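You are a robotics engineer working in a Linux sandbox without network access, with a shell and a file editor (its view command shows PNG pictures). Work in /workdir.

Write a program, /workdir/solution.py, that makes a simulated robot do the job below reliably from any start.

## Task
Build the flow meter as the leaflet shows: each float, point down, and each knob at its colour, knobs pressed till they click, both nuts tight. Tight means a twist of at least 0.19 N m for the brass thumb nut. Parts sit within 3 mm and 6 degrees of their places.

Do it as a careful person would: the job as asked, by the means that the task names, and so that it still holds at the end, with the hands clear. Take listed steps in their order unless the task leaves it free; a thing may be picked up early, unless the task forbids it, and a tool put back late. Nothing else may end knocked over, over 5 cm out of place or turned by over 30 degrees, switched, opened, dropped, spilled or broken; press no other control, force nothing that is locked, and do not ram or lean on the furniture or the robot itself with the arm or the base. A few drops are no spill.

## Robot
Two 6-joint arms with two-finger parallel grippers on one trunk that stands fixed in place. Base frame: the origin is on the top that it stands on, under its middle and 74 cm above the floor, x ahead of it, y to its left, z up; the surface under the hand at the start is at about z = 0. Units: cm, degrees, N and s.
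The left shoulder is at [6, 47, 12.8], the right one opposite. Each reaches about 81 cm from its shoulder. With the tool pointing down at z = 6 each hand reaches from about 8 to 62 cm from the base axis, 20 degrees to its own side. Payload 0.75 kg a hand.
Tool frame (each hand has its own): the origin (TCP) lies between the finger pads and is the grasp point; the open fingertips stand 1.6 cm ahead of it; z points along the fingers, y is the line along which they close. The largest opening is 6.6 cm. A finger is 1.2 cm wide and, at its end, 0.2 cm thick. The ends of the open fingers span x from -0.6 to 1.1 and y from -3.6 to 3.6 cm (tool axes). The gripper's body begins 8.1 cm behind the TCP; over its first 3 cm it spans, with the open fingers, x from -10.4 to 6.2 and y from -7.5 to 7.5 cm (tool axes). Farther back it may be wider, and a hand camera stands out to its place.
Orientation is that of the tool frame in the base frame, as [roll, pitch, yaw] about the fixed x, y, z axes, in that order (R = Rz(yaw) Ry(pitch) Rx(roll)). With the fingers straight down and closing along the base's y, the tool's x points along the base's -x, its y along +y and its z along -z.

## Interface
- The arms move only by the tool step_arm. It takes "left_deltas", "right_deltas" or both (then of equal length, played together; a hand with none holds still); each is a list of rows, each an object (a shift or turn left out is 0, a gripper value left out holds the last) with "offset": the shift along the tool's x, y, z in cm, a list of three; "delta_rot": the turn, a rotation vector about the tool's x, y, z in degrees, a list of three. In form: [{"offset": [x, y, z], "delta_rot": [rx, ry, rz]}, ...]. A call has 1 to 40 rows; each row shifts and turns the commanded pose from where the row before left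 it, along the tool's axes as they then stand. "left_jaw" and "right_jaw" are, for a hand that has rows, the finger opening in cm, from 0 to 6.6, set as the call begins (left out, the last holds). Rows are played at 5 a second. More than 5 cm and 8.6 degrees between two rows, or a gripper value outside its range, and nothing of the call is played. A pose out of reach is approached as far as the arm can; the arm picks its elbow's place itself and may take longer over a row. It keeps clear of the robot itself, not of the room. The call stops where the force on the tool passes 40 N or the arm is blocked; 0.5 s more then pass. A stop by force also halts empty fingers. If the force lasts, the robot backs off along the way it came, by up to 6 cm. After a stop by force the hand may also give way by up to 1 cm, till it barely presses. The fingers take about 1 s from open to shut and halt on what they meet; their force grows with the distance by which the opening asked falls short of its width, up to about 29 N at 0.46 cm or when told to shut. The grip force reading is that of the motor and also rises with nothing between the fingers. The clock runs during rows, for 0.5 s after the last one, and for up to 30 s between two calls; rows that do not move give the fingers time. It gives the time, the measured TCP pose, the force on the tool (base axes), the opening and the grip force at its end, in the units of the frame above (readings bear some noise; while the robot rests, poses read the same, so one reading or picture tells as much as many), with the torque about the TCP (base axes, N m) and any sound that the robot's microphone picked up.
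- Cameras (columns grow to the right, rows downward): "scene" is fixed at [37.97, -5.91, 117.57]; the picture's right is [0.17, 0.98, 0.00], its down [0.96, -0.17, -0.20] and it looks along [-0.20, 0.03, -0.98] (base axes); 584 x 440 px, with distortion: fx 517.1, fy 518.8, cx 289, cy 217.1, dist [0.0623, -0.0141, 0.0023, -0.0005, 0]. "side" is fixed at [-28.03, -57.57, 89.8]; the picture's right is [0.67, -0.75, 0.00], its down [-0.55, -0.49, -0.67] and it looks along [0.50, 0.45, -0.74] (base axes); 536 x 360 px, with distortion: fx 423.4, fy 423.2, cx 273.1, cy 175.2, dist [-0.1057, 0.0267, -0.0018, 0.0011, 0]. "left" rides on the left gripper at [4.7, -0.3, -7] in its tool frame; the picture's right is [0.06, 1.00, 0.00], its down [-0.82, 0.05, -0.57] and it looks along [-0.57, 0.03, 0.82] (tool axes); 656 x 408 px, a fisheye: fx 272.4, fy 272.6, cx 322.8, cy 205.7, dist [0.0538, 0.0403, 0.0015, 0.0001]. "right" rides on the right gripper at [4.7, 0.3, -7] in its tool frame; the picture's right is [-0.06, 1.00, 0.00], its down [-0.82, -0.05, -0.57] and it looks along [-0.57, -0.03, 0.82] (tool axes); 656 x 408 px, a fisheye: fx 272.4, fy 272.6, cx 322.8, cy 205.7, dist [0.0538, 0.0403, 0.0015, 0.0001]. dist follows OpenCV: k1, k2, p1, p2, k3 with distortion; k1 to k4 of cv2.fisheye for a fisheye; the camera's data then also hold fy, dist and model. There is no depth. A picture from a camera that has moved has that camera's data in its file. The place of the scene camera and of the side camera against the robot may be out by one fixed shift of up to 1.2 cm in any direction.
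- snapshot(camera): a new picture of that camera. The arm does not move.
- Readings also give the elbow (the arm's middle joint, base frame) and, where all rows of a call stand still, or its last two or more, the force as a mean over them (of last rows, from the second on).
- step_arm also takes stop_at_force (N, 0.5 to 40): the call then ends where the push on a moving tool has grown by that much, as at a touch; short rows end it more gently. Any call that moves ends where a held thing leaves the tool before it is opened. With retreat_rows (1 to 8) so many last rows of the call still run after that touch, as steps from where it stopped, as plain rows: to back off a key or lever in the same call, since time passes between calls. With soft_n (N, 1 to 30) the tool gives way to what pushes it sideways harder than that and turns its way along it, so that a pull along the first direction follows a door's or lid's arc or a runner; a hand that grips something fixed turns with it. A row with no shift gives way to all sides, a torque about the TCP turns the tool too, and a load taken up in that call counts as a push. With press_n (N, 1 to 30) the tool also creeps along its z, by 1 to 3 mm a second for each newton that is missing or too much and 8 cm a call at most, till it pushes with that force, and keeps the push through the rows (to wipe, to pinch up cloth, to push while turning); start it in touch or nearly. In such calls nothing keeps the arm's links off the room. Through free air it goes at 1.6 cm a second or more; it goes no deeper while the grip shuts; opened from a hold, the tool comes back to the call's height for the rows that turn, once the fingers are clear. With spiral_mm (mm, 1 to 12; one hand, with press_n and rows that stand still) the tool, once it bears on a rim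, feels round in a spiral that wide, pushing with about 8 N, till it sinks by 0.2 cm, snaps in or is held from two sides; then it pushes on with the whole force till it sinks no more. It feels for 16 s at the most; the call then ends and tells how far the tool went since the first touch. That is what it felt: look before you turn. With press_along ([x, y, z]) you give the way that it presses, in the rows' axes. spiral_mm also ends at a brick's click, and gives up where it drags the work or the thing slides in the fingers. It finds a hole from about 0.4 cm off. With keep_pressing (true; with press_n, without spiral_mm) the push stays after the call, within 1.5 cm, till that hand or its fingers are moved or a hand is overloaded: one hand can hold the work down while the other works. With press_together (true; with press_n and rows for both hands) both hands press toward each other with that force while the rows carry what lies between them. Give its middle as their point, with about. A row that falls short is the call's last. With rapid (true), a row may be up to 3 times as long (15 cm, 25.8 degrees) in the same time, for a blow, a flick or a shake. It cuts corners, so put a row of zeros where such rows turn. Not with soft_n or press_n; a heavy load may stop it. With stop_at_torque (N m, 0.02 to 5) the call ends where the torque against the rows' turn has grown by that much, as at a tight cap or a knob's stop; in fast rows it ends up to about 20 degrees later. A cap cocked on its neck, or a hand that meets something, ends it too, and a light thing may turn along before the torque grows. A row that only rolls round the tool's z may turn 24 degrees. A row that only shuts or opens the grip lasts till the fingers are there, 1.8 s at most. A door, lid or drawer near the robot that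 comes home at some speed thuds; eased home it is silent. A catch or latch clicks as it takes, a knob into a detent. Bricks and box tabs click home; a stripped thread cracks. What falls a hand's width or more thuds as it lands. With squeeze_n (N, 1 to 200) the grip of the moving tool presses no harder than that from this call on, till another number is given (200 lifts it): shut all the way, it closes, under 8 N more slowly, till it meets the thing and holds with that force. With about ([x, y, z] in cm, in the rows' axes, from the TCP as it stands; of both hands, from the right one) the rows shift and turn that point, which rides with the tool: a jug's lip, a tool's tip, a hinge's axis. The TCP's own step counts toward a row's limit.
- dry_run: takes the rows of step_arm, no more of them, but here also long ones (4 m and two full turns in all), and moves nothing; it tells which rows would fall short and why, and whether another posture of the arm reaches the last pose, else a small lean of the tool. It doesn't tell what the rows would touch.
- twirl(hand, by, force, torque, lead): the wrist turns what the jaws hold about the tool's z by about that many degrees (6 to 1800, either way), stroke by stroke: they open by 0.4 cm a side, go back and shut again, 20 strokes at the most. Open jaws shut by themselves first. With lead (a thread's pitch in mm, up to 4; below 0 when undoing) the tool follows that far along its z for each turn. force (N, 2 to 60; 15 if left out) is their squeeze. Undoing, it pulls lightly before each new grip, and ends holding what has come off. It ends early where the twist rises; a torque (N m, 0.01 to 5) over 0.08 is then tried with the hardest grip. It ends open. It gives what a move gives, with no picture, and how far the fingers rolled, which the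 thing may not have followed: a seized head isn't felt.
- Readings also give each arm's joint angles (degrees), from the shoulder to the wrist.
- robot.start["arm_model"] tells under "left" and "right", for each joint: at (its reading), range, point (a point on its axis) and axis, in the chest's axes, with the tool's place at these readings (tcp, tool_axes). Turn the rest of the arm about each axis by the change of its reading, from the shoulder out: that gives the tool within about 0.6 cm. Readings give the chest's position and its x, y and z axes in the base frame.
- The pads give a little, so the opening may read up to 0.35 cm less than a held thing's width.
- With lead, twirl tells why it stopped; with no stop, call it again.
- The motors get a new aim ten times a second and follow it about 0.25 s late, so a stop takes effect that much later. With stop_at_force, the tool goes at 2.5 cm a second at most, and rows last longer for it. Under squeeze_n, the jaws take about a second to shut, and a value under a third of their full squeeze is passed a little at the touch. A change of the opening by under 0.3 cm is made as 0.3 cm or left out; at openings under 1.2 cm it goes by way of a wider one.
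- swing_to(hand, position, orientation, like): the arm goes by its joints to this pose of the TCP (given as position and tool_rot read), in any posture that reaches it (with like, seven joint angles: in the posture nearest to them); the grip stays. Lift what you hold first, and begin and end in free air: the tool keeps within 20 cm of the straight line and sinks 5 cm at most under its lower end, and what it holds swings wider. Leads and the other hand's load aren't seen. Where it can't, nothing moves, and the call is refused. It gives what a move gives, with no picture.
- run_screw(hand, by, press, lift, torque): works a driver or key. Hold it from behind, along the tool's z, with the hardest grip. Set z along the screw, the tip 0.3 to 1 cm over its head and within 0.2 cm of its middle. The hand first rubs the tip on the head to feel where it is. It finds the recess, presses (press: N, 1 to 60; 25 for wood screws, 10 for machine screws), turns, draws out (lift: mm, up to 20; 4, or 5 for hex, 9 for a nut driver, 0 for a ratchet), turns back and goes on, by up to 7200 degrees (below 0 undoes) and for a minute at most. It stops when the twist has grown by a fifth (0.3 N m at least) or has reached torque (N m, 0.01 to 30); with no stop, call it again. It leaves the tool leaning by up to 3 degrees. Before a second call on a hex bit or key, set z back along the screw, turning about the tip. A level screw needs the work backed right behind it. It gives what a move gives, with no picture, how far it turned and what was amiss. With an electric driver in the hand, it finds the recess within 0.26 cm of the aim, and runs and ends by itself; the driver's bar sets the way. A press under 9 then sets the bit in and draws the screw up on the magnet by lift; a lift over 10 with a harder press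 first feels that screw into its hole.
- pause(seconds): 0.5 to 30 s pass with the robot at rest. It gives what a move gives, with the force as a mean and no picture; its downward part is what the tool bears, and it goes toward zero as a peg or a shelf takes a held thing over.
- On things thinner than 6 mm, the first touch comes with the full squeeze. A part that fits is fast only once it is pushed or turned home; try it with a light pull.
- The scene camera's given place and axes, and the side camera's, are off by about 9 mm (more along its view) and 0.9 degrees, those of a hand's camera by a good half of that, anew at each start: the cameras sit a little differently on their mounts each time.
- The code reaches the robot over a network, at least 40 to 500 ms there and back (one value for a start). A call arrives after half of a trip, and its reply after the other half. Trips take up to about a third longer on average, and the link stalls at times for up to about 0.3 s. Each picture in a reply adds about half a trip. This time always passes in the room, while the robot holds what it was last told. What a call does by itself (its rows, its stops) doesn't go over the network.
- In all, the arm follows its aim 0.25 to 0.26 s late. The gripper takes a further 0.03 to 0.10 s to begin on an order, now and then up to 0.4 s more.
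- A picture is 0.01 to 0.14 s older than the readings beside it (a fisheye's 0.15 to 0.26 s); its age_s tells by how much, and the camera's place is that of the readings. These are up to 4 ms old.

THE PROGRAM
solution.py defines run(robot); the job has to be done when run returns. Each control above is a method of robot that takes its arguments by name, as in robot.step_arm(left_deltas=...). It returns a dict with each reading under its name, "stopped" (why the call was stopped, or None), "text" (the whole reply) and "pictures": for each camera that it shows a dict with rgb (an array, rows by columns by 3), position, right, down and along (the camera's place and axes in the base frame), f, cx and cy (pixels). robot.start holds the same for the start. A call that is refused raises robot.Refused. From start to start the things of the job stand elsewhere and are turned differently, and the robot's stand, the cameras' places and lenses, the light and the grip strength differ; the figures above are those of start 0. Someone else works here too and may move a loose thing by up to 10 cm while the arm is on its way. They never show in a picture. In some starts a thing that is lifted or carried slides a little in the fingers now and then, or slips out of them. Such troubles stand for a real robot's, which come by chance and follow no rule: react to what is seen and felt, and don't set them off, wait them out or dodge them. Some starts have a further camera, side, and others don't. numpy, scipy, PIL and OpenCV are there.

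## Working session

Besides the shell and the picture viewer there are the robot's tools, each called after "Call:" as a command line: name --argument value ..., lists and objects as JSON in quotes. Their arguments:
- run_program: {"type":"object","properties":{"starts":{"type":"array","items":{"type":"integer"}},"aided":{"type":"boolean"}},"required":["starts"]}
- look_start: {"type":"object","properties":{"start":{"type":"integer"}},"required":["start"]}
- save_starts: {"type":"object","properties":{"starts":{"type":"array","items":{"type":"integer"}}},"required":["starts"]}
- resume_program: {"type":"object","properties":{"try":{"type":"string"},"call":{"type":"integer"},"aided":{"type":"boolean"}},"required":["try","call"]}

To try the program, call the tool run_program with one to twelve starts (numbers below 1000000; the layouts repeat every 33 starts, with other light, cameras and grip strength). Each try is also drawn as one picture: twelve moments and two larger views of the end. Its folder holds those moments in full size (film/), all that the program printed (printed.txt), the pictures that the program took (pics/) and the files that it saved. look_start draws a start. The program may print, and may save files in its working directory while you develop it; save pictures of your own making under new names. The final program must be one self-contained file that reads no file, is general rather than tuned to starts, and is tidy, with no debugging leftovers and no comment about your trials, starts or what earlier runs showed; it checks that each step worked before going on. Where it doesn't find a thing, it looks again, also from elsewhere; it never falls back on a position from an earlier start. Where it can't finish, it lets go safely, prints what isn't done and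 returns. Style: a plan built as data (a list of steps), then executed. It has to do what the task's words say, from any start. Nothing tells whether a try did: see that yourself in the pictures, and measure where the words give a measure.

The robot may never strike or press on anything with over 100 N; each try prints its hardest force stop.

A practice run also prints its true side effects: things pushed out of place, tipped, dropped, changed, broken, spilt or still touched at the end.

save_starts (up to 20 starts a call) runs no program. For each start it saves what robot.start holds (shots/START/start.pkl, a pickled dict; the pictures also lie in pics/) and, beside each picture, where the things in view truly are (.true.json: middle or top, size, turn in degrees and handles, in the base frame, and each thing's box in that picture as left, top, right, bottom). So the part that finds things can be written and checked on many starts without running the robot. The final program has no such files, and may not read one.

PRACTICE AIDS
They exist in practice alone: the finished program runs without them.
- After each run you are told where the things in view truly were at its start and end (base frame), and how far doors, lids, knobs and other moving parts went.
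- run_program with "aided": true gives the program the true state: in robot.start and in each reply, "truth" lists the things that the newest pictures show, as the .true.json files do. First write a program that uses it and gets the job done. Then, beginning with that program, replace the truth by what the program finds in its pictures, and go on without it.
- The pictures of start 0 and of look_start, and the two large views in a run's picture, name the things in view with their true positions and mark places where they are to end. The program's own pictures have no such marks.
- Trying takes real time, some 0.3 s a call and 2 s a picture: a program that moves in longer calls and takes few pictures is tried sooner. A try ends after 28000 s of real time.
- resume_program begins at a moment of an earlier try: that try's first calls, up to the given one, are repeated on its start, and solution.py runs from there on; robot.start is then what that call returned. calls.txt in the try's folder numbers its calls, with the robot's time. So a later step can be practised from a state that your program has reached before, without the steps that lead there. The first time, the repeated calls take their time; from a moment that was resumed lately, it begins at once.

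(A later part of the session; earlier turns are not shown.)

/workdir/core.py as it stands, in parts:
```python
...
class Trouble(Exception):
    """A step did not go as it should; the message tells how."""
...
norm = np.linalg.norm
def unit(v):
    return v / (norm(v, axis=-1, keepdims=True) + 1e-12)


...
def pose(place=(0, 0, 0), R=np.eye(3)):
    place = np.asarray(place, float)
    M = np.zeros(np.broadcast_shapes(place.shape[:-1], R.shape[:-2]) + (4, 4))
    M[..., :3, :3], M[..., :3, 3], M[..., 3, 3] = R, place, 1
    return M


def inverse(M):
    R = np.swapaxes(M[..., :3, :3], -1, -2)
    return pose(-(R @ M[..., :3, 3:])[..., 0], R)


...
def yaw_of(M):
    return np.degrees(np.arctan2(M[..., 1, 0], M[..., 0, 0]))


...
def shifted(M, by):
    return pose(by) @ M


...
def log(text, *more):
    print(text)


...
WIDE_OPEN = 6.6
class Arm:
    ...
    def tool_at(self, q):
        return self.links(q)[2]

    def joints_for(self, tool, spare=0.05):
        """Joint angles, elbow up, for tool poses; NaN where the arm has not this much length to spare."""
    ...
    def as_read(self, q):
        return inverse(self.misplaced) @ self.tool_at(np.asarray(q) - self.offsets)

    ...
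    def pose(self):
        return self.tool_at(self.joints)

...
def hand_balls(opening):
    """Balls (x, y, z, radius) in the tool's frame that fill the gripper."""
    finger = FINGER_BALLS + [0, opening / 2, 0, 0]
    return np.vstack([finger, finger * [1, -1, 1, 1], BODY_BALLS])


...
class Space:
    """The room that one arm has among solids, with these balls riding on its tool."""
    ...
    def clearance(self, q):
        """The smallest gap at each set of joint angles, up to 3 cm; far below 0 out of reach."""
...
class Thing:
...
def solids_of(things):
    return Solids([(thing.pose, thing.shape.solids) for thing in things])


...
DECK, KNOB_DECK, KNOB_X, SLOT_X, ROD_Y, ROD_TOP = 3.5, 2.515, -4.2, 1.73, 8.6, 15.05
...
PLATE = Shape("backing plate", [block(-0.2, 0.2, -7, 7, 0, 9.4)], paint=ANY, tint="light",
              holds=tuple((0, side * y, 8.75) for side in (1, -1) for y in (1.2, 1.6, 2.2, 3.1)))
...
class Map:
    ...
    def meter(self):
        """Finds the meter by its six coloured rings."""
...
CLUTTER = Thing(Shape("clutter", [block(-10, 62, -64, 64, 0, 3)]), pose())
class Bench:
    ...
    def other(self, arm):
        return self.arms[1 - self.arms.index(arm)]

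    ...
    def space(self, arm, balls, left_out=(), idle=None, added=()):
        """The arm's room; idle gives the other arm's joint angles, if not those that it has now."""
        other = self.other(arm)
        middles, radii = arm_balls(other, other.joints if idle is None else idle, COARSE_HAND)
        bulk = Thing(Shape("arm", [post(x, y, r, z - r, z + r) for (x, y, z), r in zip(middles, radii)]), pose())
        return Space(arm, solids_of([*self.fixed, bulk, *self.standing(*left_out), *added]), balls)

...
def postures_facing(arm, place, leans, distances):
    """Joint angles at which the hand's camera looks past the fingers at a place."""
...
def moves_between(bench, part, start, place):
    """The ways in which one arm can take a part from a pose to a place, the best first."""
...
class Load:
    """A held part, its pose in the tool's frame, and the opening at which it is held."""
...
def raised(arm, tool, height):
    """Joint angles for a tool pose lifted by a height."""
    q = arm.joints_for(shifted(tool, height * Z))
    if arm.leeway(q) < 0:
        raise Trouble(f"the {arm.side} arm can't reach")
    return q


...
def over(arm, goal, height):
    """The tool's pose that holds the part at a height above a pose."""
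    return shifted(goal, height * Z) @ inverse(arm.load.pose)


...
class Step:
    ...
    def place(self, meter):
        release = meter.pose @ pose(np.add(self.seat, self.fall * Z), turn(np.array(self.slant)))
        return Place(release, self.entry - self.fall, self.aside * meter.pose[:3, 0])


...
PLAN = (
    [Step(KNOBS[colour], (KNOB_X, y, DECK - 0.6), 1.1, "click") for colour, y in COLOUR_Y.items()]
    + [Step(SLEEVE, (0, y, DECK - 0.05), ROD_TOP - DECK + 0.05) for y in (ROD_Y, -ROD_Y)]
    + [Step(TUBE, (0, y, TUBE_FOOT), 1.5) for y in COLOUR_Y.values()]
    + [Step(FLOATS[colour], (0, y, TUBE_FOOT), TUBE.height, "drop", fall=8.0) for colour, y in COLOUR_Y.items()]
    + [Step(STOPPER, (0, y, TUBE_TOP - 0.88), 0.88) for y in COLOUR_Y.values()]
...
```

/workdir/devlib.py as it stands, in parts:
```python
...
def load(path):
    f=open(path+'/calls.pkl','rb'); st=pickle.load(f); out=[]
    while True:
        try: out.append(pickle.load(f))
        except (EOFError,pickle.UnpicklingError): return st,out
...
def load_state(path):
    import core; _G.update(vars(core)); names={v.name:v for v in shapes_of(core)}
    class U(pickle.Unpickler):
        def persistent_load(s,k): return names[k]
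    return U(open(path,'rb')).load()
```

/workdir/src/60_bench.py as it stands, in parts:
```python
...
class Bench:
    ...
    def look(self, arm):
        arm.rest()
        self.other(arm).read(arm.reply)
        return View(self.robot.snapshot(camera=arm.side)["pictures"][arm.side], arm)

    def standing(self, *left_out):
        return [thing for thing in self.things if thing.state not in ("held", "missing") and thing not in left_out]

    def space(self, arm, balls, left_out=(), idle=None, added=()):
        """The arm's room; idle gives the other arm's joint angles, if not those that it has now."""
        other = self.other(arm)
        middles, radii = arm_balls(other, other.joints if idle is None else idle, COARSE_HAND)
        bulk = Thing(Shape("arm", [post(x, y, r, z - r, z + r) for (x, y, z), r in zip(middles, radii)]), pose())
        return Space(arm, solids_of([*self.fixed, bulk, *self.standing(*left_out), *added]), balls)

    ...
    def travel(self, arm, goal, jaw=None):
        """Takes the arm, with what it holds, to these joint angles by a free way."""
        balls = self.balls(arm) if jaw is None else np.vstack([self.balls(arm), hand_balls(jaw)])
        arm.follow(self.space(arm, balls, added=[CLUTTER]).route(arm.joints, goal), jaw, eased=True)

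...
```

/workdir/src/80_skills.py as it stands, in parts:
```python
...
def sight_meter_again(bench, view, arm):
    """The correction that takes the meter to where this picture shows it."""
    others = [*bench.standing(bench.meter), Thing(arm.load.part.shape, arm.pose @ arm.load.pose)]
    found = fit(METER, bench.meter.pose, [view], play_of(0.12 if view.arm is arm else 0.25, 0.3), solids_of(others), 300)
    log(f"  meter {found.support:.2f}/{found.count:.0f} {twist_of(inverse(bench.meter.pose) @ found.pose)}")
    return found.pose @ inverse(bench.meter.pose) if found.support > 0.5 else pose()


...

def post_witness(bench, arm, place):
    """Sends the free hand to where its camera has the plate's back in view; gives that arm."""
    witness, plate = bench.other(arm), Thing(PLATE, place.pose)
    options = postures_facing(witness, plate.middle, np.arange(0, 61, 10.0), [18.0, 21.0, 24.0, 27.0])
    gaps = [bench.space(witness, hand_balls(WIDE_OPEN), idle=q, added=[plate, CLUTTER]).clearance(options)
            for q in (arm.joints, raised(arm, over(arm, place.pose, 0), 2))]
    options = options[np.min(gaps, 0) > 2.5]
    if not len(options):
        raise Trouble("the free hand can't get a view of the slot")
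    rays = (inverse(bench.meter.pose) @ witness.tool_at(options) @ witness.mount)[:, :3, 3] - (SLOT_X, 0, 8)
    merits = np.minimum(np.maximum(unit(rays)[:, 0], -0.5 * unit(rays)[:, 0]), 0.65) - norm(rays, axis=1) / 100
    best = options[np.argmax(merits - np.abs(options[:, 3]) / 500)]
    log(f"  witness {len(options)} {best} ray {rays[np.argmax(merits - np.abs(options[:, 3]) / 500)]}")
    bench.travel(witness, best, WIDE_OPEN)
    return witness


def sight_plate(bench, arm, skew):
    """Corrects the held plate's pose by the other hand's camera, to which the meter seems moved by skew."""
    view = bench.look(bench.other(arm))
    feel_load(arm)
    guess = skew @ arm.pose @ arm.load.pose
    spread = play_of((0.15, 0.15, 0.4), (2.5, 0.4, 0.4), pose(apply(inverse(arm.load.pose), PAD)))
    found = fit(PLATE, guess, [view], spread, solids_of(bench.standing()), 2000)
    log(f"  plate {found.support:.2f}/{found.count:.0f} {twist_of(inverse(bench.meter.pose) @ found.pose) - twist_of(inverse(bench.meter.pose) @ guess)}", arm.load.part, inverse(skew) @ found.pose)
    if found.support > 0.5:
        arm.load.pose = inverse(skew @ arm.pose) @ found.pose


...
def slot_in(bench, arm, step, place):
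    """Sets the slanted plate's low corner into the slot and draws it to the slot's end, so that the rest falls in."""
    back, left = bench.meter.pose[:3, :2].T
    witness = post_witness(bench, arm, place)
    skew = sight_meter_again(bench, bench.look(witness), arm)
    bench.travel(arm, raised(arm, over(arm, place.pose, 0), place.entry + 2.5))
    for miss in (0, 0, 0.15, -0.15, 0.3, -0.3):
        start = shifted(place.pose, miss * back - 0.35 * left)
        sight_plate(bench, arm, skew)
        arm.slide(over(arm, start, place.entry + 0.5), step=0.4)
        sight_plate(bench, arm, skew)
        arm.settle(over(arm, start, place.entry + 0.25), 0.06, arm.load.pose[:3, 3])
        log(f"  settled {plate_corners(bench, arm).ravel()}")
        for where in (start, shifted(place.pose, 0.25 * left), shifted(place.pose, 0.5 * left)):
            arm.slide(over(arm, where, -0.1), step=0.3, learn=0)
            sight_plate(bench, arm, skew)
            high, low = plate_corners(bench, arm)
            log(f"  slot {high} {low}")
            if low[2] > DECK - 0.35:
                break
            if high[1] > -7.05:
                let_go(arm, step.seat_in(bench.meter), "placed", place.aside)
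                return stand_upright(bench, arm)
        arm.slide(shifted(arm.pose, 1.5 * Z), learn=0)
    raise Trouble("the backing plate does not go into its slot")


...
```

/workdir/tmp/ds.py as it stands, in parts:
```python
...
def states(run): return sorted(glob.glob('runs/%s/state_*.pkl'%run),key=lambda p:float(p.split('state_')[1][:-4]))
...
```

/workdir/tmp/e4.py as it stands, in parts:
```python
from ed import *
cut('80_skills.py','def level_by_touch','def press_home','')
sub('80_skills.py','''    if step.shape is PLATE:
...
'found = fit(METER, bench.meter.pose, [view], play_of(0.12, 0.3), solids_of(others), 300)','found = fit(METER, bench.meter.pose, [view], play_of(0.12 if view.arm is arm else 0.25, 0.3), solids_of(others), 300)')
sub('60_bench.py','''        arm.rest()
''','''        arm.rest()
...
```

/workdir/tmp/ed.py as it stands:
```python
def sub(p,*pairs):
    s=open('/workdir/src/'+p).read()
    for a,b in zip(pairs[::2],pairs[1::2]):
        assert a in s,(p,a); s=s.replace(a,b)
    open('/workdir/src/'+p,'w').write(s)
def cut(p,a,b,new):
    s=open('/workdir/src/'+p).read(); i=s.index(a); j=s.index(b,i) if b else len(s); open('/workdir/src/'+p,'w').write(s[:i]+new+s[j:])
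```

```bash
cd /workdir && cat src/65_survey.py src/70_grips.py; cat devlib.py build.py; cat tmp/pw.py tmp/ed.py tmp/st.py
```

```text
# ---------------------------------------------------------------- the survey

# Bearing inward from the shoulder, distance from it, the tool's lean and the wrist's roll.
SURVEY = ((75, 27, 0, 150), (10, 27, 0, 150), (-12, 26, -15, 0), (-8, 36, 0, 0), (25, 35, 0, 0), (28, 26, -15, 0),
          (62, 26, -15, 0), (55, 39, 0, 0), (85, 36, 0, 0), (98, 26, -15, 0))


def sweep(bench, arm, unlike=0.0):
    """Pictures of the arm's side of the table, from the usual postures or from ones that much unlike them."""
    views = []
    for inward, radius, lean, roll in SURVEY + unlike * bench.chance.uniform(-1, 1, (len(SURVEY), 4)) * [8, 2, 5, 15]:
        bench.travel(arm, overhead(arm, inward, radius, 23, lean) + roll * arm.outward * ROLL, WIDE_OPEN)
        views.append(bench.look(arm))
    return views


def postures_facing(arm, place, leans, distances):
    """Joint angles at which the hand's camera looks past the fingers at a place."""
    yaw, lean, far = grid(np.arange(-180, 180, 15.0), leans, distances)
    axes = downward(yaw, lean)
    ahead = arm.mount[:3, 3] + far[:, None] * [-0.21, 0, 0.98]
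    options = arm.joints_for(pose(place - (axes @ ahead[..., None])[..., 0], axes))
    return options[arm.leeway(options) > 3]


def postures_round(bench, arm, place, count):
    """Free postures, as unlike each other as may be, for looking down at a place."""
    options = postures_facing(arm, place, np.arange(-20, 41, 10.0), [23.0, 27.0])
    options = options[np.abs(options[:, 3]) < 45]
    options = options[bench.space(arm, hand_balls(WIDE_OPEN)).clearance(options) > 2]
    if not len(options):
        return []
    scaled = options * [2, 1, 1, 1, 1, 0.4]
    chosen = [norm(scaled - np.median(scaled, 0), axis=1).argmin()]
    while len(chosen) < count:
        chosen.append(norm(scaled[:, None] - scaled[chosen], axis=-1).min(1).argmax())
    return sorted(options[chosen], key=lambda q: q[5])


def sight_meter(meter, views):
    """Sightings of the meter in those of the views that show it; the best sets its pose."""
    fits = [(fit(METER, Map([view]).meter(), [view], play_of((0.4, 0.4, 1.2), 2.5), tries=1000), view) for view in views]
    fits = [(found, view) for found, view in fits if found.support > 0.65 and found.count > 80]
    if fits:
        best = max((found for found, _ in fits), key=lambda found: found.count).pose
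        meter.pose = flat(*best[:2, 3], 0, yaw_of(best))
    return [sighting(view, meter, found) for found, view in fits]


def find_slab(survey, shape, tint):
    """A rack or the bar, or None."""
    fits = [fit(shape, guess, nearest_views(survey.views, guess[:3, 3], 1), play_of((0.6, 0.6, 0.3), (1, 1, 3)), tries=600)
            for guess in survey.slab(shape, tint)]
    best = max(fits, key=lambda found: found.score)
    return Thing(shape, flat(*best.pose[:2, 3], 0, yaw_of(best.pose))) if best.support > 0.55 else None


def contents(rack):
    return [Thing(shape, rack.pose @ where, "racked") for shape, where in RACKED[rack.shape]]


def explore(bench, attempt):
    """Looks at the whole table, calibrates the arms, and finds the things."""
    for arm in sorted(bench.arms, key=lambda arm: -abs(arm.pose[1, 3])):
        bench.park(arm)
    meter, views, sightings = Thing(METER, None), [], []
    for arm in bench.arms:
        swept = sweep(bench, arm, unlike=attempt > 0)
        arm.seen_mount = mount_from_fingers(arm, swept[2::2])
        sightings += sight_meter(meter, swept[6:])
        if meter.pose is None:
            raise Trouble("the meter's base is not to be seen")
        views += swept
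        for q in postures_round(bench, arm, apply(meter.pose, (-1.5, 0, DECK)), 6):
            bench.travel(arm, q)
            views.append(bench.look(arm))
            sightings += sight_meter(meter, views[-1:])
        bench.park(arm)
    calibrate(bench.arms, sightings)

    survey = Map(views)
    leaflet = Thing(LEAFLET, survey.leaflet())
    survey.leave_out([Thing(METER_BLOCKS, meter.pose), leaflet])
    racks = [find_slab(survey, shape, "light") for shape in RACKED]
    if None in racks:
        raise Trouble("a rack is not to be seen")
    for rack in racks:
        for view in nearest_views(views, rack.middle, 8):
            found = fit(rack.shape, rack.pose, [view], play_of(0.4, 1.5), solids_of([meter, *contents(rack)]), 400)
            if found.support > 0.65 and found.count > 25:
                sightings.append(sighting(view, rack, found))
    calibrate(bench.arms, sightings)

    bench.meter = meter
    missing = [Thing(shape, pose(), "missing") for shape in (BAR, *LOOSE)]
    bench.things = [meter, leaflet, *racks, *contents(racks[0]), *contents(racks[1]), *missing]
    take_stock(bench, survey)


def look_again(bench, attempt, seats):
    """Looks at the whole table anew, for things that have been moved or have fallen."""
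    views = []
    for arm in bench.arms:
        bench.park(bench.other(arm))
        views += sweep(bench, arm, unlike=attempt > 1)
    survey = Map(views)
    survey.leave_out([Thing(METER_BLOCKS, bench.meter.pose), *(thing for thing in bench.things if thing.shape is LEAFLET)])
    for rack in (thing for thing in bench.things if thing.shape in RACKED):
        found = find_slab(survey, rack.shape, "light")
        if found and norm(twist_of(inverse(rack.pose) @ found.pose) / [0.5, 0.5, 0.5, 3, 3, 3]) > 1:
            for part in bench.things:
                if part.state == "racked" and rack_of(bench, part) is rack:
                    part.pose = found.pose @ inverse(rack.pose) @ part.pose
            rack.pose = found.pose
    take_stock(bench, survey, seats)


def take_stock(bench, survey, seats=()):
    """Finds the parts that are not known to be in a rack or in the meter; seats pairs shapes with poses to try."""
    sought = [part for part in bench.things if part.state in ("loose", "missing")]
    for part in sought:
        part.state = "missing"
    survey.leave_out([*bench.fixed[2:], *bench.standing(bench.meter)])
    for bar in (part for part in sought if part.shape is BAR):
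        found = find_slab(survey, BAR, "dark")
        if found:
            bar.pose, bar.state = found.pose, "loose"
            survey.leave_out([bar])
    for found, _ in find_parts(survey, [part.shape for part in sought if part.shape is not BAR], bench.standing(), seats):
        part = next(part for part in sought if part.shape is found.shape and part.state == "missing")
        part.pose, part.state = found.pose, "loose"
    for part in sought:
        log(f"stock {part.shape.name} {part.state} {part.middle} tilt {tilt_of(part.pose):.0f}", part, part.pose)


# ---------------------------------------------------------------- choosing grips

PAD = np.array([0.1, 0, 1.0])  # the point of the tool that takes a part's hold
LIFT = 5.0
EASY = 5.5  # a move that costs less needs no alternative


@dataclass
class Place:
    """Where a part is let go, from how much higher it comes down, and how the hand steps aside as it opens."""
    pose: np.ndarray
    entry: float = 0.0
    aside: tuple = (0, 0, 0)


@dataclass
class Move:
    """One arm's way to carry a part: its pose in the tool's frame, on the table and at the end."""
    part: Thing
    arm: Arm
    grip: np.ndarray
    opening: float
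    start: np.ndarray
    place: Place
    cost: float
    is_final: bool = True


def grips_of(shape, cramped):
    """The poses that a part may have in the tool's frame, and what each gives up in safety."""
    leans = np.arange(-120, 121, 7.5) if shape.is_round else np.arange(-50, 51, 2.5)
    lean, across, out, hold = grid(leans, (0, -0.25, 0.3) if cramped else (0,), (0, 0.3) if cramped else (0,),
                                   range(1 if shape.is_round and not cramped else len(shape.holds)))
    held = pose(np.array(shape.holds)[hold], downward(0 if shape.is_round else 90, lean))
    return pose(PAD + across[:, None] * X + out[:, None] * Z) @ inverse(held), 4 * (np.abs(across) + out) + 2 * hold * shape.is_round


def alike(shape, where):
    """The poses, turned about its z, in which a part looks as it does in this one."""
    if not shape.is_round:
        return where @ pose(R=turn(Z, [0, 180]))
    if tilt_of(where) < 10:
        return where @ pose(R=turn(Z, np.arange(0, 360, 15)))
    return where @ pose(R=turn(Z, np.degrees(np.arctan2(where[2, 1], where[2, 0])) + np.array([0, 180])))


def pick_opening(shape, cramped=False):
    return min(shape.width + (0.9 if cramped else 1.4), WIDE_OPEN)


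def release_opening(shape):
    return max(shape.width + 0.7, 1.3)


def hold_costs(bench, arm, part, place, grips, opening, rise):
    """For each grip and each like pose, how awkward it is to come down on a part that stands at a place."""
    tools = pose(place.aside) @ alike(part.shape, place.pose) @ inverse(grips)[:, None]
    costs = np.full(tools.shape[:2], np.inf)
    usable = tools[..., 2, 2] < -0.45
    q = arm.joints_for(np.array([shifted(tools[usable], height * Z) for height in (0, 1.2, 2.5, (2.5 + rise) / 2, rise)]))
    leeway = arm.leeway(q).min(0)
    space = bench.space(arm, hand_balls(opening), [part], parked(bench.other(arm)), [Thing(part.shape, place.pose)])
    gaps = space.clearance(np.where(leeway[:, None] > 2, q, np.nan)).min(0)
    awkward = (((180 - tilt_of(tools[usable])) / 22)**2 + (q[0, :, 5] / 110)**2 + (q[0, :, 3] / 50)**2
               + np.maximum(8 - leeway, 0) / 3 + np.interp(gaps, (-0.3, 0, 0.1, 0.25, 0.5), (40, 9, 4, 1.2, 0)))
    costs[usable] = np.where(gaps > -0.3, awkward, np.inf)
    return costs


def put_costs(bench, arm, part, place, grips):
    return hold_costs(bench, arm, part, place, grips, release_opening(part.shape), place.entry + 2.5)


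def moves_between(bench, part, start, place):
    """The ways in which one arm can take a part from a pose to a place, the best first."""
    starts, ends, moves = alike(part.shape, start), alike(part.shape, place.pose), []
    for cramped, arm in itertools.product((False, True), bench.arms):
        if cramped and any(move.cost < EASY for move in moves):
            break
        (grips, risks), opening = grips_of(part.shape, cramped), pick_opening(part.shape, cramped)
        picks = hold_costs(bench, arm, part, Place(start), grips, opening, LIFT)
        grips, risks, picks = (values[np.isfinite(picks).any(1)] for values in (grips, risks, picks))
        if len(grips):
            puts = put_costs(bench, arm, part, place, grips)
            costs = 0.5 * picks + (puts.min(1) + risks + cramped)[:, None]
            moves += [Move(part, arm, grips[g], opening, starts[s], replace(place, pose=ends[puts[g].argmin()]), costs[g, s])
                      for g, s in np.argwhere(np.isfinite(costs))]
    return sorted(moves, key=lambda move: move.cost)[:20]


def stops_for(bench, part, lying):
    """Free places on the mat, between the arms, where a part may be set down."""
    x, y, yaw = grid(np.arange(10, 45, 2.0), np.arange(-24, 25, 2.0), (0,) if part.shape.is_round else (0, 45, 90, 135))
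    spots = pose(np.column_stack([x, y, 0 * x]), turn(Z, yaw))
    balls = filling(part.shape, part.shape.lying[0] if lying else pose())
    solids = solids_of([*bench.fixed[1:], *bench.standing(part)])
    gaps = (solids.distance(apply(spots, balls[:, :3]), 9.0) - balls[:, 3]).min(1)
    chosen = []
    for k in np.argsort(0.2 * np.abs(y) + 0.05 * x - np.minimum(gaps, 5)):
        if len(chosen) < 3 and gaps[k] > 1.2 and all(norm((spot - spots[k])[:3, 3]) > 7 for spot in chosen):
            chosen.append(spots[k])
    if not lying:
        return [Place(spot) for spot in chosen]
    toward = [[np.degrees(np.arctan2(*(arm.shoulder - spot[:3, 3])[1::-1])) for arm in bench.arms] for spot in chosen]
    return [Place(spot @ flat(0, 0, 0, yaw) @ part.shape.lying[0]) for spot, yaws in zip(chosen, toward) for yaw in yaws]


def relays(bench, part, place):
    """Moves to a stop on the mat, from which the other hand or another grip does better."""
    moves = []
    for lying in (False, True):
        if lying and (moves or not part.shape.is_round or tilt_of(part.pose) < 10):
            break
        for stop in stops_for(bench, part, lying):
            onward = min([move.cost for move in moves_between(bench, part, stop.pose, place)] + [20 if lying else np.inf])
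            if np.isfinite(onward):
                moves += [replace(move, cost=move.cost + onward + 2, is_final=False)
                          for move in moves_between(bench, part, part.pose, stop)[:7]]
    return moves


def choose_move(bench, parts, place, whim):
    """The best move for any of these parts; the greater the whim, the likelier another one."""
    moves = [move for part in parts for move in moves_between(bench, part, part.pose, place)]
    if all(move.cost > EASY for move in moves):
        moves += [move for part in parts if part.state == "loose" for move in relays(bench, part, place)]
    for move in sorted(moves, key=lambda move: move.cost + whim * bench.chance.random())[:30]:
        tool = move.start @ inverse(move.grip)
        bench.park(bench.other(move.arm))
        if move.arm.can_reach(move.arm.joints_for(np.array([shifted(tool, LIFT * Z), tool]))):
            return move
    raise Trouble(f"no hand can take the {parts[0].shape.name} to its place")
"""dev only: records all robot calls so that a run can be looked into afterwards"""
import pickle, traceback, sys, time, numpy as np
class Recorder:
    def __init__(s,robot):
        s._r=robot; s.start=robot.start; s.Refused=robot.Refused; s.n=0; s._f=open('calls.pkl','wb'); pickle.dump(robot.start,s._f); s.last=robot.start; s.base=0; s.truth=robot.start.get('truth')
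    def __getattr__(s,name):
        def call(**kw):
            s.n+=1
            try: r=getattr(s._r,name)(**kw)
            except s.Refused as e: pickle.dump((name,kw,str(e)),s._f); s._f.flush(); raise
            pickle.dump((name,kw,r),s._f); s._f.flush(); s.last=r if 'time_s' in r else s.last; s.truth=r.get('truth'); return r
        return call
    def __reduce__(s): return (type(None),())
def load(path):
    f=open(path+'/calls.pkl','rb'); st=pickle.load(f); out=[]
    while True:
        try: out.append(pickle.load(f))
        except (EOFError,pickle.UnpicklingError): return st,out
class Replay:
    class Refused(Exception): pass
    class End(BaseException): pass
    def __init__(s,path,stop=None): s.start,s.calls=load(path); s.n=0; s.stop=stop or len(s.calls); s.last=s.start
    def __getattr__(s,name):
        def call(**kw):
            if s.n>=s.stop: raise s.End()
            nm,k,r=s.calls[s.n]; s.n+=1
            if nm!=name: raise s.End(f'diverged at {s.n}: {name} for {nm}')
            if isinstance(r,str): raise s.Refused(r)
            s.last=r; return r
        return call
    def __reduce__(s): return (type(None),())
def guarded(f,*a):
    try: return f(*a)
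    except Exception:
        t=traceback.format_exc(); open('error.txt','w').write(t); print('CRASH',' | '.join(l.strip() for l in t.splitlines()[-7:] if not set(l.strip())<=set('^~ ')))
def save_state(bench,extra=None):
    import core
    r=bench.robot; n=r.n+getattr(r,'base',0); t=r.last['time_s']
    names={id(v):v.name for v in shapes_of(core)}
    class P(pickle.Pickler):
        def persistent_id(s,o): return names.get(id(o))
    with open('state_%.1f.pkl'%t,'wb') as f: P(f).dump((bench,extra,n))
    print('[state call %d t %.0f]'%(n,t))
def shapes_of(core):
    L=[v for v in vars(core).values() if isinstance(v,core.Shape)]
    return L+list(core.KNOBS.values())+list(core.FLOATS.values())
def read_state(path,robot=None):
    import core
    names={v.name:v for v in shapes_of(core)}
    class U(pickle.Unpickler):
        def persistent_load(s,k): return names[k]
    bench,extra,n=U(open(path,'rb')).load(); bench.robot=robot
    for a in bench.arms: a.robot=robot
    if robot is not None: robot.base=n
    return bench,extra
def resume_state(robot):
    import glob,os,re
    t=robot.start['time_s']
    if t<1: return None
    k=re.search(r'start(\d+)',os.getcwd()).group(1); best=None
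    for f in sorted(glob.glob('/workdir/runs/*_start%s/state_*.pkl'%k)):
        if abs(float(f.split('state_')[1][:-4])-t)<1.5:
            b,e=read_state(f,robot); d=max(np.abs(np.array(robot.start[a.side+'_position'])-a.reading[:3,3]).max() for a in b.arms)
            if best is None or d<=best[0]: best=(d,f)
    print('resumed',best); b,e=read_state(best[1],robot)
    for a in b.arms: a.read(robot.start)
    return b,e

def dev_run(G,robot):
    """runs the program of globals G with a recorder, a log file with the truth beside estimates, and saved states"""
    import types,os,re,glob
    rec=Recorder(robot); f=open('log.txt','w'); B=[]; t0=time.time(); ns=types.SimpleNamespace(**G)
    def log(text,part=None,where=None):
        if part is not None and B and B[0].meter is not None:
            m=B[0].meter.pose[:3,3]; off=m-np.array([round((m[0]-2)/5)*5+2,round(m[1]/5)*5,0]); c=G['apply'](where,part.shape.middle)-off*[1,1,0]
            w=part.shape.name.split(); T=[t for t in rec.truth or [] if all(x in t['name'] for x in w) and 'holder' not in t['name']]
            if T:
                t=min(T,key=lambda t:np.linalg.norm(c-t['centre'])); text+=' | err %s tilt %.0f/%s'%(np.round(c-t['centre'],2),G['tilt_of'](where),t.get('tilt'))
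        f.write('%4d %5.0f %s\n'%(rec.n+rec.base,rec.last['time_s'],text)); f.flush()
    G['log']=log
    names={v.name:v for v in shapes_of(ns)}; ids={id(v):k for k,v in names.items()}
    class P(pickle.Pickler):
        def persistent_id(s,o): return ids.get(id(o))
        def reducer_override(s,o):
            if isinstance(o,type) and G.get(o.__name__) is o: return (_cls,(o.__name__,))
            return NotImplemented
    class U(pickle.Unpickler):
        def persistent_load(s,k): return names[k]
    _G.update(G)
    def carry_out(bench,step):
        k=[i for i,s in enumerate(G['PLAN']) if s is step][0]
        with open('state_%.1f.pkl'%rec.last['time_s'],'wb') as g: P(g).dump((bench,k,rec.n+rec.base))
        log('STEP %d real %.0f'%(k,time.time()-t0)); G['_carry_out'](bench,step)
    G['carry_out']=carry_out
    init=G['Bench'].__init__
    def init2(s,r): init(s,r); B.append(s)
    G['Bench'].__init__=init2
    def go():
        if robot.start['time_s']<1: return G['_run'](rec)
        k=re.search(r'start(\d+)',os.getcwd()).group(1); best=None
        for p in sorted(glob.glob('/workdir/runs/*_start%s/state_*.pkl'%k)):
            if abs(float(p.split('state_')[1][:-4])-robot.start['time_s'])<4:
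                try: b,e,n=U(open(p,'rb')).load()
                except Exception: continue
                d=max(np.abs(np.array(robot.start[a.side+'_position'])-a.reading[:3,3]).max() for a in b.arms)
                if best is None or d<=best[0]: best=(d,p,b,e,n)
        d,p,b,e,rec.base=best; print('resumed',round(d,2),p[-30:]); b.robot=rec; B.append(b)
        for a in b.arms: a.robot=rec; a.read(robot.start)
        if 'dev_main' in G: return G['dev_main'](b,e)
        for step in G['PLAN'][e:G.get('LAST',99)]: carry_out(b,step)
        G["withdraw"](b)
    guarded(go); log('END real %.0f'%(time.time()-t0))
_G={}
def _cls(name): return _G[name]
def load_state(path):
    import core; _G.update(vars(core)); names={v.name:v for v in shapes_of(core)}
    class U(pickle.Unpickler):
        def persistent_load(s,k): return names[k]
    return U(open(path,'rb')).load()
import glob,sys,re
src=''.join(open(f).read() for f in sorted(glob.glob('/workdir/src/*.py')))
open('/workdir/core.py','w').write(src)
if 'dev' in sys.argv: open('/workdir/solution.py','w').write(src+'\n\n'+open('/workdir/tmp/tail.py').read())
if 'final' in sys.argv:
    src=re.sub(r'\n\ndef log\(.*\n.*\n','',src)
    src=re.sub(r'\n\ndef report\(.*\n(    .*\n)+','',src)
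    src=re.sub(r' *for .*:\n *log\(.*\n(?! {8,})','',src)
    src=re.sub(r'(?m)^ *(log|report)\(.*\n','',src)
    compile(src,'solution.py','exec'); open('/workdir/solution.py','w').write(src)
from ds import *
class Done(Exception): pass
for run in sys.argv[1:]:
    S=[load_state(f) for f in states(run)]; S=[s for s in S if s[1]==14]
    if not S: continue
    bench=S[0][0]; step=PLAN[14]; place=step.place(bench.meter); part=[t for t in bench.things if t.shape is PLATE][0]
    mv=moves_between(bench,part,part.pose,place)[0]; arm=mv.arm
    tool=mv.place.pose@inverse(mv.grip); sp=bench.space(arm,hand_balls(1.3),[part],parked(bench.other(arm)))
    gap=sp.clearance(arm.joints_for(np.array([shifted(tool,(.25,0,0)),shifted(tool,(.25,.3,0))])))
    gap2=bench.space(arm,hand_balls(.3),[part],parked(bench.other(arm))).clearance(arm.joints_for(np.array([shifted(tool,(0,-.35,0)),shifted(tool,(0,.3,0))])))
    print(run,bench.meter.pose[:2,3].round(),arm.side,'cost %.1f lean %.0f %.0f'%(mv.cost,180-tilt_of(mv.start@inverse(mv.grip)),180-tilt_of(tool)),'hold y %.1f'%(apply(tool,PAD)-place.pose[:3,3])[1],gap,gap2,end='')
    arm.reading=arm.as_read(arm.joints_for(shifted(mv.start@inverse(mv.grip),5*Z))); arm.load=Load(part,mv.grip,.3); part.state='held'
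    w=bench.other(arm); w.reading=w.as_read(parked(w))
    def travel(a,q,jaw=None):
        bench.space(a,bench.balls(a),added=[CLUTTER]).route(a.joints,q); a.reading=a.as_read(q)
    bench.travel=travel
    try:
        post_witness(bench,arm,mv.place); travel(arm,raised(arm,tool,3.3))
    except Trouble as t: print(t)
def sub(p,*pairs):
    s=open('/workdir/src/'+p).read()
    for a,b in zip(pairs[::2],pairs[1::2]):
        assert a in s,(p,a); s=s.replace(a,b)
    open('/workdir/src/'+p,'w').write(s)
def cut(p,a,b,new):
    s=open('/workdir/src/'+p).read(); i=s.index(a); j=s.index(b,i) if b else len(s); open('/workdir/src/'+p,'w').write(s[:i]+new+s[j:])
import sys,re
run,k=sys.argv[1],int(sys.argv[2]); n=int(sys.argv[3]) if len(sys.argv)>3 else 99; on=False; c=0; prev=None
for l in open('/workdir/runs/%s/log.txt'%run):
    if 'STEP' in l: on=('STEP %d '%k) in l; continue
    if on and 'stock' not in l:
        key=(l.split()[0],l.split()[2])
        if key==prev and key[1]=='load' and len(sys.argv)<5: continue
        prev=key; l=re.sub(r'\s+',' ',l).replace('[ ','[').replace(' ]',']'); l=l.split(' ',3); print(l[1] if l[0]=='' else l[0],*(l[3:] if l[0]=='' else l[2:])); c+=1
        if c>=n: break
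```

```bash
cd /workdir && python3 build.py && cd tmp && cat ds.py tail.py && time python3 pw.py 024_start10 024_start29 024_start19 024_start1 && ls ../runs | tail -30; grep -h "STEP 14" ../runs/024_start*/log.txt; grep -l "STEP 14" ../runs/024_start*/log.txt
```

```text
# data set of in-hand pictures: (run, call, shape name, view, nominal load pose, true slide, hiders' things)
from dv import *
import glob
def states(run): return sorted(glob.glob('runs/%s/state_*.pkl'%run),key=lambda p:float(p.split('state_')[1][:-4]))
SH={'knob':KNOBS,'float':FLOATS,'stopper':STOPPER,'sleeve':SLEEVE,'tube':TUBE,'plate':PLATE,'bar':BAR}
def build(run):
    st,calls=load('runs/'+run); S=[load_state(f) for f in states(run)]; out=[]
    bench=S[0][0]; arms={a.side:a for a in bench.arms}
    m=bench.meter.pose[:3,3]; off=(m-np.array([round((m[0]-2)/5)*5+2,round(m[1]/5)*5,0]))*[1,1,0]
    last=None; hold={}
    for i,(n,kw,r) in enumerate(calls):
        if isinstance(r,str) or i+1<S[0][2]: continue
        b,k,_=[s for s in S if s[2]<=i][-1] if i>=S[0][2] else S[0]
        if n=='snapshot':
            a=arms[kw['camera']]; last=View(r['pictures'][a.side],a)
            if a.side in hold:
                sh,g,i0,things=hold[a.side]; out.append(dict(run=run,call=i+1,grip_call=i0,name=sh.name,view=last,grip=g,things=things))
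        elif 'left_position' in r:
            for a in arms.values():
                a.read(r)
                if kw.get(a.side+'_jaw')==0 and a.opening>.12 and len(kw[a.side+'_deltas'])==1 and calls[i-1][0]=='snapshot':
                    sh=PLAN[k].shape; C=[t for t in b.things if t.shape is sh and t.state in('loose','racked')]
                    if not C: continue
                    t=min(C,key=lambda t:norm((t.middle-a.pose[:3,3])[:2]))
                    if norm((t.middle-a.pose[:3,3])[:2])>3.5 or tilt_of(t.pose)>10: continue
                    if t.state=='racked': w=locate(b,last,t,.2,0)
                    else: w=fit(sh,t.pose,[last],resting_play(sh,t.pose,.25,3),None,600).pose
                    hold[a.side]=(sh,centred(sh,inverse(a.pose)@w),i+1,[(x.shape.name,x.pose) for x in b.standing(t)])
                elif kw.get(a.side+'_jaw',0)>0: hold.pop(a.side,None)
    return out
def shapes(): return {v.name:v for v in shapes_of(core)}
if __name__=='__main__':
    core.log=lambda *a: None
    D=[]
    for run in sys.argv[2:]:
        d=build(run); D+=d; print(run,len(d))
    for d in D: d['view'].arm.robot=None; d['view'].arm.reply=None; d['view'].arm.load=None
    pickle.dump(D,open(sys.argv[1],'wb'))
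import sys, time; sys.path.insert(0,'/workdir')
import devlib
np.set_printoptions(precision=2,suppress=True,linewidth=200)
_run,_carry_out=run,carry_out
def run(robot):
    devlib.dev_run(globals(),robot)
012_start8
013_start0
014_start0
015_start0
016_start0
017_start0
018_start0
019_start0
020_start0
021_start1
021_start5
021_start8
022_start1
022_start10
022_start13
022_start23
022_start3
022_start5
024_start1
024_start10
024_start13
024_start19
024_start2
024_start20
024_start23
024_start24
024_start29
024_start4
024_start5
024_start6
 671  1145 STEP 14 real 1267
 561   824 STEP 14 real 982
 694  1189 STEP 14 real 1241
 589   867 STEP 14 real 1049
 594   951 STEP 14 real 1071
 603  1032 STEP 14 real 1115
 669  1128 STEP 14 real 1269
 606   871 STEP 14 real 1004
 551   783 STEP 14 real 944
 712  1092 STEP 14 real 1195
 609   977 STEP 14 real 1116
 625  1288 STEP 14 real 1259
../runs/024_start1/log.txt
../runs/024_start10/log.txt
../runs/024_start13/log.txt
../runs/024_start19/log.txt
../runs/024_start2/log.txt
../runs/024_start20/log.txt
../runs/024_start23/log.txt
../runs/024_start24/log.txt
../runs/024_start29/log.txt
../runs/024_start4/log.txt
../runs/024_start5/log.txt
../runs/024_start6/log.txt
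real	0m0.515s
user	0m0.649s
sys	0m0.064s
```

```bash
cd /workdir && cat tmp/dv.py; time python3 tmp/pw.py 024_start10 024_start29 024_start19 024_start1 024_start24 024_start6 024_start23
```

```text
import sys,pickle,time; sys.path.insert(0,'/workdir'); sys.path.insert(0,'/workdir/tmp')
from core import *
import core; View.known=(None,None)
from devlib import *
from plot import *
np.set_printoptions(precision=2,suppress=True,linewidth=220)
class St:
    def __init__(s,st): s.start=st
def views_of(path):
    st,calls=load(path); A={h:Arm(St(st),h) for h in('left','right')}; V=[]
    for i,(n,kw,r) in enumerate(calls):
        if isinstance(r,str): continue
        if n=='snapshot':
            c=kw['camera']; v=View(r['pictures'][c],A.get(c)); v.call=i+1; v.truth=r.get('truth'); V.append(v)
        elif 'left_position' in r:
            for a in A.values(): a.read(r)
    return st,A,V
def show(view,items,sc=2,crop=None,hiders=None,gamma=1,label=''):
    im=cv2.resize(np.uint8(255*(view.rgb[:,:,::-1]/255)**gamma),None,fx=sc,fy=sc,interpolation=cv2.INTER_CUBIC); allu=[]
    for (sh,wh),col in zip(items,[(255,0,255),(0,255,255),(255,255,0)]*20):
        e=visible_edges(sh,wh,view,hiders); uv=view.project(apply(wh,e[:,:3])); allu+=list(uv)
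        for u in uv: cv2.circle(im,tuple(np.round(((u+.5)*sc-.5)*8).astype(int)),7,col,-1,cv2.LINE_AA,3)
    if crop:
        c=np.mean(allu,0) if allu else np.array(view.rgb.shape[1::-1])/2
        im=cv2.getRectSubPix(im,(int(crop[0]*sc),int(crop[1]*sc)),tuple(np.round(c*sc).tolist()))
    cv2.putText(im,label,(3,14),0,.5,(0,255,255)); return im
TRUTH={s:list(t.values()) if isinstance(t,dict) else t for s,t in pickle.load(open('/workdir/tmp/allt.pkl','rb')).items()}
def shape_fit(model,p,obs,sp,rounds=4,reaches=(4,2.5,1.6,1.6,1.6,1.6,1.6,1.6),own=True,verbose=True):
    """obs: list of groups [prior pose, spread, pose, [(view, world->cam matrix)...]]; model(p,view)->Shape"""
    p=np.array(p,float); p0=p.copy(); n=len(p)
    for rd in range(rounds):
        H=np.diag(1/np.square(sp)); g=H@(p0-p); keep=[]; rs=[]; ws=[]
        for o in obs:
            JJ=[];rr=[];ww=[]
            for v,C in o[3]:
                tc=C@o[2]; eye=inverse(tc)[:3,3]
                def ed(q):
                    s=model(q,v); return s.edges if s.profile is None else np.vstack([s.edges,s.silhouette(eye)])
                E=ed(p); vis=model(p,v).outline(eye); m=(np.abs(E[:,None,:3]-vis[None,:,:3]).sum(-1)<1e-9).any(1)
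                P=apply(tc,E[:,:3]); m&=v.within(v.pixels(P))&(P[:,2]>0)
                if own: m&=~v.behind_fingers(P,0.08)
                if len(o)>4 and o[4] is not None: m&=~hidden(o[4],apply(o[2],E[:,:3]),inverse(C)[:3,3],0.05)
                if m.sum()<5: continue
                e=E[m]; uv,nm=edge_pixels(e,tc,v); off,stg=find_edges(v,uv,nm,e[:,9:],reaches[rd])
                sl=1e3*((v.pixels(apply(tc,e[:,None,:3]+1e-3*np.eye(3)))-uv[:,None])*nm[:,None]).sum(-1)
                Jp=[]
                for i in range(n):
                    E2=ed(p+1e-5*np.eye(n)[i]); Jp.append(((E2[m,:3]-e[:,:3])*sl).sum(1)/1e-5 if len(E2)==len(E) else np.zeros(len(e)))
                JJ.append(np.c_[sl,np.radians(np.cross(e[:,:3],sl)),np.array(Jp).T]); rr.append(off); ww.append(stg/(1+(off/(.5*reaches[rd]))**2)**2)
            if not JJ: continue
            J=np.vstack(JJ); r=np.concatenate(rr); w=np.concatenate(ww); rs.append(r); ws.append(w); N=J.T@(J*w[:,None]); b=J.T@(w*r)
            Pr=np.diag(1/np.square(np.maximum(o[1],1e-4))); A=N[:6,:6]+Pr; bb=b[:6]-Pr@twist_of(inverse(o[0])@o[2]); B=N[:6,6:]
            H=H+N[6:,6:]-B.T@np.linalg.solve(A,B); g=g+b[6:]-B.T@np.linalg.solve(A,bb); keep.append((o,A,B,bb))
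        d=np.linalg.solve(H,g); p=p+d
        for o,A,B,bb in keep: o[2]=o[2]@twist(np.linalg.solve(A,bb-B@d))
        r=np.concatenate(rs); w=np.concatenate(ws)
    if verbose: print('rms',np.sqrt((w*r*r).sum()/w.sum()).round(3),'support',w.mean().round(2),'\np ',p.round(3).tolist(),'\nsd',(.3*np.sqrt(np.diag(np.linalg.inv(H)))).round(3).tolist())
    return p
def old_views(path):
    st,log=pickle.load(open(path+'/log.pkl','rb')); A={h:Arm(St(st),h) for h in('left','right')}; V=[]
    for l in log:
        if l[0]=='pic': A[l[1]].read(l[3]); V.append(View(l[2],A[l[1]]))
    return st,A,V
024_start10 [26. 15.] left cost 6.3 lean 28 24 hold y -1.0 [0.13 0.1 ] [-0.    0.31]the free hand can't get a view of the slot
024_start29 [32. 15.] right cost 20.3 lean 42 39 hold y -0.5 [-0.02  0.01] [-0.14  0.03]  witness 114 [-22.92  36.95  61.44 -41.02 111.1  122.3 ] ray [13.84  8.45  8.33]
024_start19 [31. 10.] right cost 5.6 lean 27 24 hold y -1.0 [0.15 0.1 ] [0.13 0.33]  witness 80 [-27.83  39.33  44.35 -36.79 115.05 111.76] ray [16.58  9.78 14.66]
024_start1 [32. 10.] right cost 6.3 lean 30 26 hold y -1.0 [0.14 0.12] [-0.04  0.34]  witness 78 [-25.8   29.29  75.54 -46.48  94.61 113.58] ray [11.45 11.54  8.33]
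024_start24 [31. 10.] right cost 6.4 lean 28 24 hold y -1.0 [0.1  0.08] [0.04 0.29]  witness 83 [-26.28  42.39  50.3  -43.86 113.11 115.42] ray [16.24  9.62  9.74]
024_start6 [32. -5.] right cost 2.1 lean 2 2 hold y 2.2 [0.47 0.26] [0.38 0.34]  witness 27 [ -86.33   24.05   93.79   69.17   61.44 -107.4 ] ray [-16.46   4.78   5.43]
024_start23 [ 32. -10.] right cost 2.2 lean 2 2 hold y 2.2 [0.46 0.24] [0.38 0.33]  witness 22 [-86.32  30.35  71.54  51.41  68.2  -87.22] ray [-17.86   5.07   9.74]
real	0m13.553s
user	0m25.045s
sys	0m0.407s
```

```bash
cd /workdir && cat > tmp/pw2.py <<'E'
from ds import *
run=sys.argv[1]
S=[load_state(f) for f in states(run)]; S=[s for s in S if s[1]==14]
bench=S[0][0]; step=PLAN[14]; place=step.place(bench.meter); part=[t for t in bench.things if t.shape is PLATE][0]
print([(t.shape.name,t.pose[:2,3].round(),yaw_of(t.pose).round()) for t in bench.things[:4]])
for mv in moves_between(bench,part,part.pose,place)[:1]:
    arm=mv.arm
    arm.reading=arm.as_read(arm.joints_for(shifted(mv.start@inverse(mv.grip),5*Z))); arm.load=Load(part,mv.grip,.3); part.state='held'
    witness=bench.other(arm); plate=Thing(PLATE,mv.place.pose)
    for off in (-12,-6,0,6,12):
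      for dist in (18,21,24,27,31,35):
        options = postures_facing(witness, plate.middle+off*X, np.arange(0, 71, 10.0), [float(dist)])
        if not len(options): print(off,dist,0); continue
        gaps = [bench.space(witness, hand_balls(WIDE_OPEN), idle=q, added=[plate, CLUTTER]).clearance(options) for q in (arm.joints, raised(arm, over(arm, mv.place.pose, 0), 2))]
        n=len(options); options = options[np.min(gaps, 0) > 2.5]
        if not len(options): print(off,dist,n,0); continue
        rays = (inverse(bench.meter.pose) @ witness.tool_at(options) @ witness.mount)[:, :3, 3] - (SLOT_X, 0, 8)
        print(off,dist,n,len(options),rays[unit(rays)[:,0].argmax()],rays[unit(rays)[:,0].argmin()])
E
python3 tmp/pw2.py 024_start10
```

```text
[('meter', array([26., 15.]), np.float64(0.0)), ('leaflet', array([46., 14.]), np.float64(-7.0)), ('tube rack', array([35., 40.]), np.float64(-7.0)), ('sleeve rack', array([34., -8.]), np.float64(-11.0))]
-12 18 37 0
-12 21 39 0
-12 24 37 0
-12 27 37 2 [-12.04 -23.51  12.55] [-16.69 -17.08  19.97]
-12 31 38 7 [ -4.11 -29.37   4.16] [-41.65  -7.36   4.16]
-12 35 36 8 [ -3.11 -33.21   4.71] [-20.1  -29.48  16.3 ]
-6 18 35 0
-6 21 36 0
-6 24 36 0
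-6 27 36 0
-6 31 33 2 [-13.16 -26.11  14.43] [-16.41 -17.6   22.94]
-6 35 33 6 [ -6.08 -30.63  16.3 ] [-22.76 -28.43  10.67]
0 18 30 0
0 21 31 0
0 24 31 0
0 27 32 0
0 31 33 2 [-14.83 -25.18   9.44] [-17.33 -16.89  18.97]
0 35 32 4 [ -8.1  -29.56  16.3 ] [-16.76 -28.47  10.67]
6 18 27 0
6 21 27 0
6 24 28 0
6 27 29 0
6 31 30 1 [-15.78 -21.33   4.16] [-15.78 -21.33   4.16]
6 35 30 1 [-17.64 -23.16  10.67] [-17.64 -23.16  10.67]
12 18 21 0
12 21 22 0
12 24 22 0
12 27 23 0
12 31 25 0
12 35 25 0
```

```bash
cd /workdir/tmp && cat > e1.py <<'E'
from ed import *
sub('60_bench.py','''        return Space(arm, solids_of([*self.fixed, bulk, *self.standing(*left_out), *added]), balls)''',
'''        held = [Thing(other.load.part.shape, other.pose @ other.load.pose)] if other.load else []
        return Space(arm, solids_of([*self.fixed, bulk, *held, *self.standing(*left_out), *added]), balls)''')
cut('80_skills.py','def post_witness','def sight_plate','''def post_witness(bench, witness, place):
    """Sends the free hand to where its camera has the plate's back, or else its face, in view."""
    plate = Thing(PLATE, place.pose)
    options = postures_facing(witness, plate.middle, np.arange(0, 61, 10.0), np.arange(18, 34, 3.0))
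    options = options[bench.space(witness, hand_balls(WIDE_OPEN), added=[plate, CLUTTER]).clearance(options) > 2.8]
    if not len(options):
        raise Trouble("the free hand can't get a view of the slot")
    rays = (inverse(bench.meter.pose) @ witness.tool_at(options) @ witness.mount)[:, :3, 3] - (SLOT_X, 0, 8)
    merits = np.minimum(np.maximum(unit(rays)[:, 0], -0.5 * unit(rays)[:, 0]), 0.65) - norm(rays, axis=1) / 100
    best = np.argmax(merits - np.abs(options[:, 3]) / 500)
    log(f"  witness {len(options)} {options[best]} ray {rays[best]}")
    bench.travel(witness, options[best], WIDE_OPEN)


''')
sub('80_skills.py','''    witness = post_witness(bench, arm, place)
    skew = sight_meter_again(bench, bench.look(witness), arm)
    bench.travel(arm, raised(arm, over(arm, place.pose, 0), place.entry + 2.5))
''','''    bench.travel(arm, raised(arm, over(arm, place.pose, 0), place.entry + 3.5))
    post_witness(bench, bench.other(arm), place)
    skew = sight_meter_again(bench, bench.look(bench.other(arm)), arm)
''')
E
python3 e1.py; cd ..; python3 build.py; sed -i 's/post_witness(bench,arm,mv.place); travel(arm,raised(arm,tool,3.3))/travel(arm,raised(arm,tool,4.3)); post_witness(bench,w,mv.place)/' tmp/pw.py; time python3 tmp/pw.py 024_start{10,29,19,1,24,6,23,13,20,4,5,2}
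```

```text
024_start10 [26. 15.] left cost 6.3 lean 28 24 hold y -1.0 [0.13 0.1 ] [-0.    0.31]  witness 9 [ 37.76  34.15  66.89  61.28  77.78 -95.93] ray [ 14.26 -24.54   9.13]
024_start29 [32. 15.] right cost 20.3 lean 42 39 hold y -0.5 [-0.02  0.01] [-0.14  0.03]  witness 193 [-22.92  36.95  61.44 -41.02 111.1  122.3 ] ray [13.84  8.45  8.33]
024_start19 [31. 10.] right cost 5.6 lean 27 24 hold y -1.0 [0.15 0.1 ] [0.13 0.33]  witness 155 [-27.83  39.33  44.35 -36.79 115.05 111.76] ray [16.58  9.78 14.66]
024_start1 [32. 10.] right cost 6.3 lean 30 26 hold y -1.0 [0.14 0.12] [-0.04  0.34]  witness 152 [-24.89  27.62  64.24 -37.94 101.4  106.76] ray [13.61 13.68 14.66]
024_start24 [31. 10.] right cost 6.4 lean 28 24 hold y -1.0 [0.1  0.08] [0.04 0.29]  witness 159 [-27.81  39.94  43.53 -36.95 115.15 111.69] ray [16.56  9.81 14.66]
024_start6 [32. -5.] right cost 2.1 lean 2 2 hold y 2.2 [0.47 0.26] [0.38 0.34]  witness 56 [-29.45  30.77  65.35 -50.07  86.47  95.07] ray [12.09 21.03 12.55]
024_start23 [ 32. -10.] right cost 2.2 lean 2 2 hold y 2.2 [0.46 0.24] [0.38 0.33]  witness 51 [-34.02  39.12  63.56 -61.13  80.29  99.04] ray [11.49 20.2   7.28]
024_start13 [27.  5.] right cost 2.2 lean 5 2 hold y -2.5 [0.38 0.5 ] [0.26 0.63]  witness 119 [-30.34  26.16  78.13 -47.58  91.59 110.28] ray [13.34 13.42  9.74]
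024_start20 [22.  5.] right cost 2.1 lean 2 2 hold y -2.5 [0.57 0.39] [0.42 0.52]  witness 118 [-32.44  22.29  95.94 -57.57  85.65 120.56] ray [12.33 12.4   5.43]
024_start4 [32. -0.] right cost 2.2 lean 2 2 hold y -2.5 [0.48 0.48] [0.34 0.59]  witness 119 [-31.2   45.16  56.34 -57.66  95.95 106.81] ray [12.25 12.48  5.43]
024_start5 [32.  6.] right cost 2.9 lean 18 14 hold y -1.6 [0.41 0.28] [0.25 0.48]  witness 125 [-30.67  50.82  34.33 -47.71 115.26 106.09] ray [16.39  9.35  9.74]
024_start2 [32. 10.] right cost 6.1 lean 30 26 hold y -1.0 [0.15 0.12] [-0.02  0.33]  witness 154 [-28.59  42.29  38.71 -37.47 116.58 109.46] ray [16.54  9.85 14.66]
real	0m15.474s
user	0m29.096s
sys	0m0.511s
```

```bash
cd /workdir && python3 build.py dev && echo "LAST=16" >> solution.py && grep -H "STEP 14" runs/024_start*/log.txt | awk '{print $1,$2}' | tr '\n' ' '
```

```text
runs/024_start1/log.txt: 671 runs/024_start10/log.txt: 561 runs/024_start13/log.txt: 694 runs/024_start19/log.txt: 589 runs/024_start2/log.txt: 594 runs/024_start20/log.txt: 603 runs/024_start23/log.txt: 669 runs/024_start24/log.txt: 606 runs/024_start29/log.txt: 551 runs/024_start4/log.txt: 712 runs/024_start5/log.txt: 609 runs/024_start6/log.txt: 625 
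```

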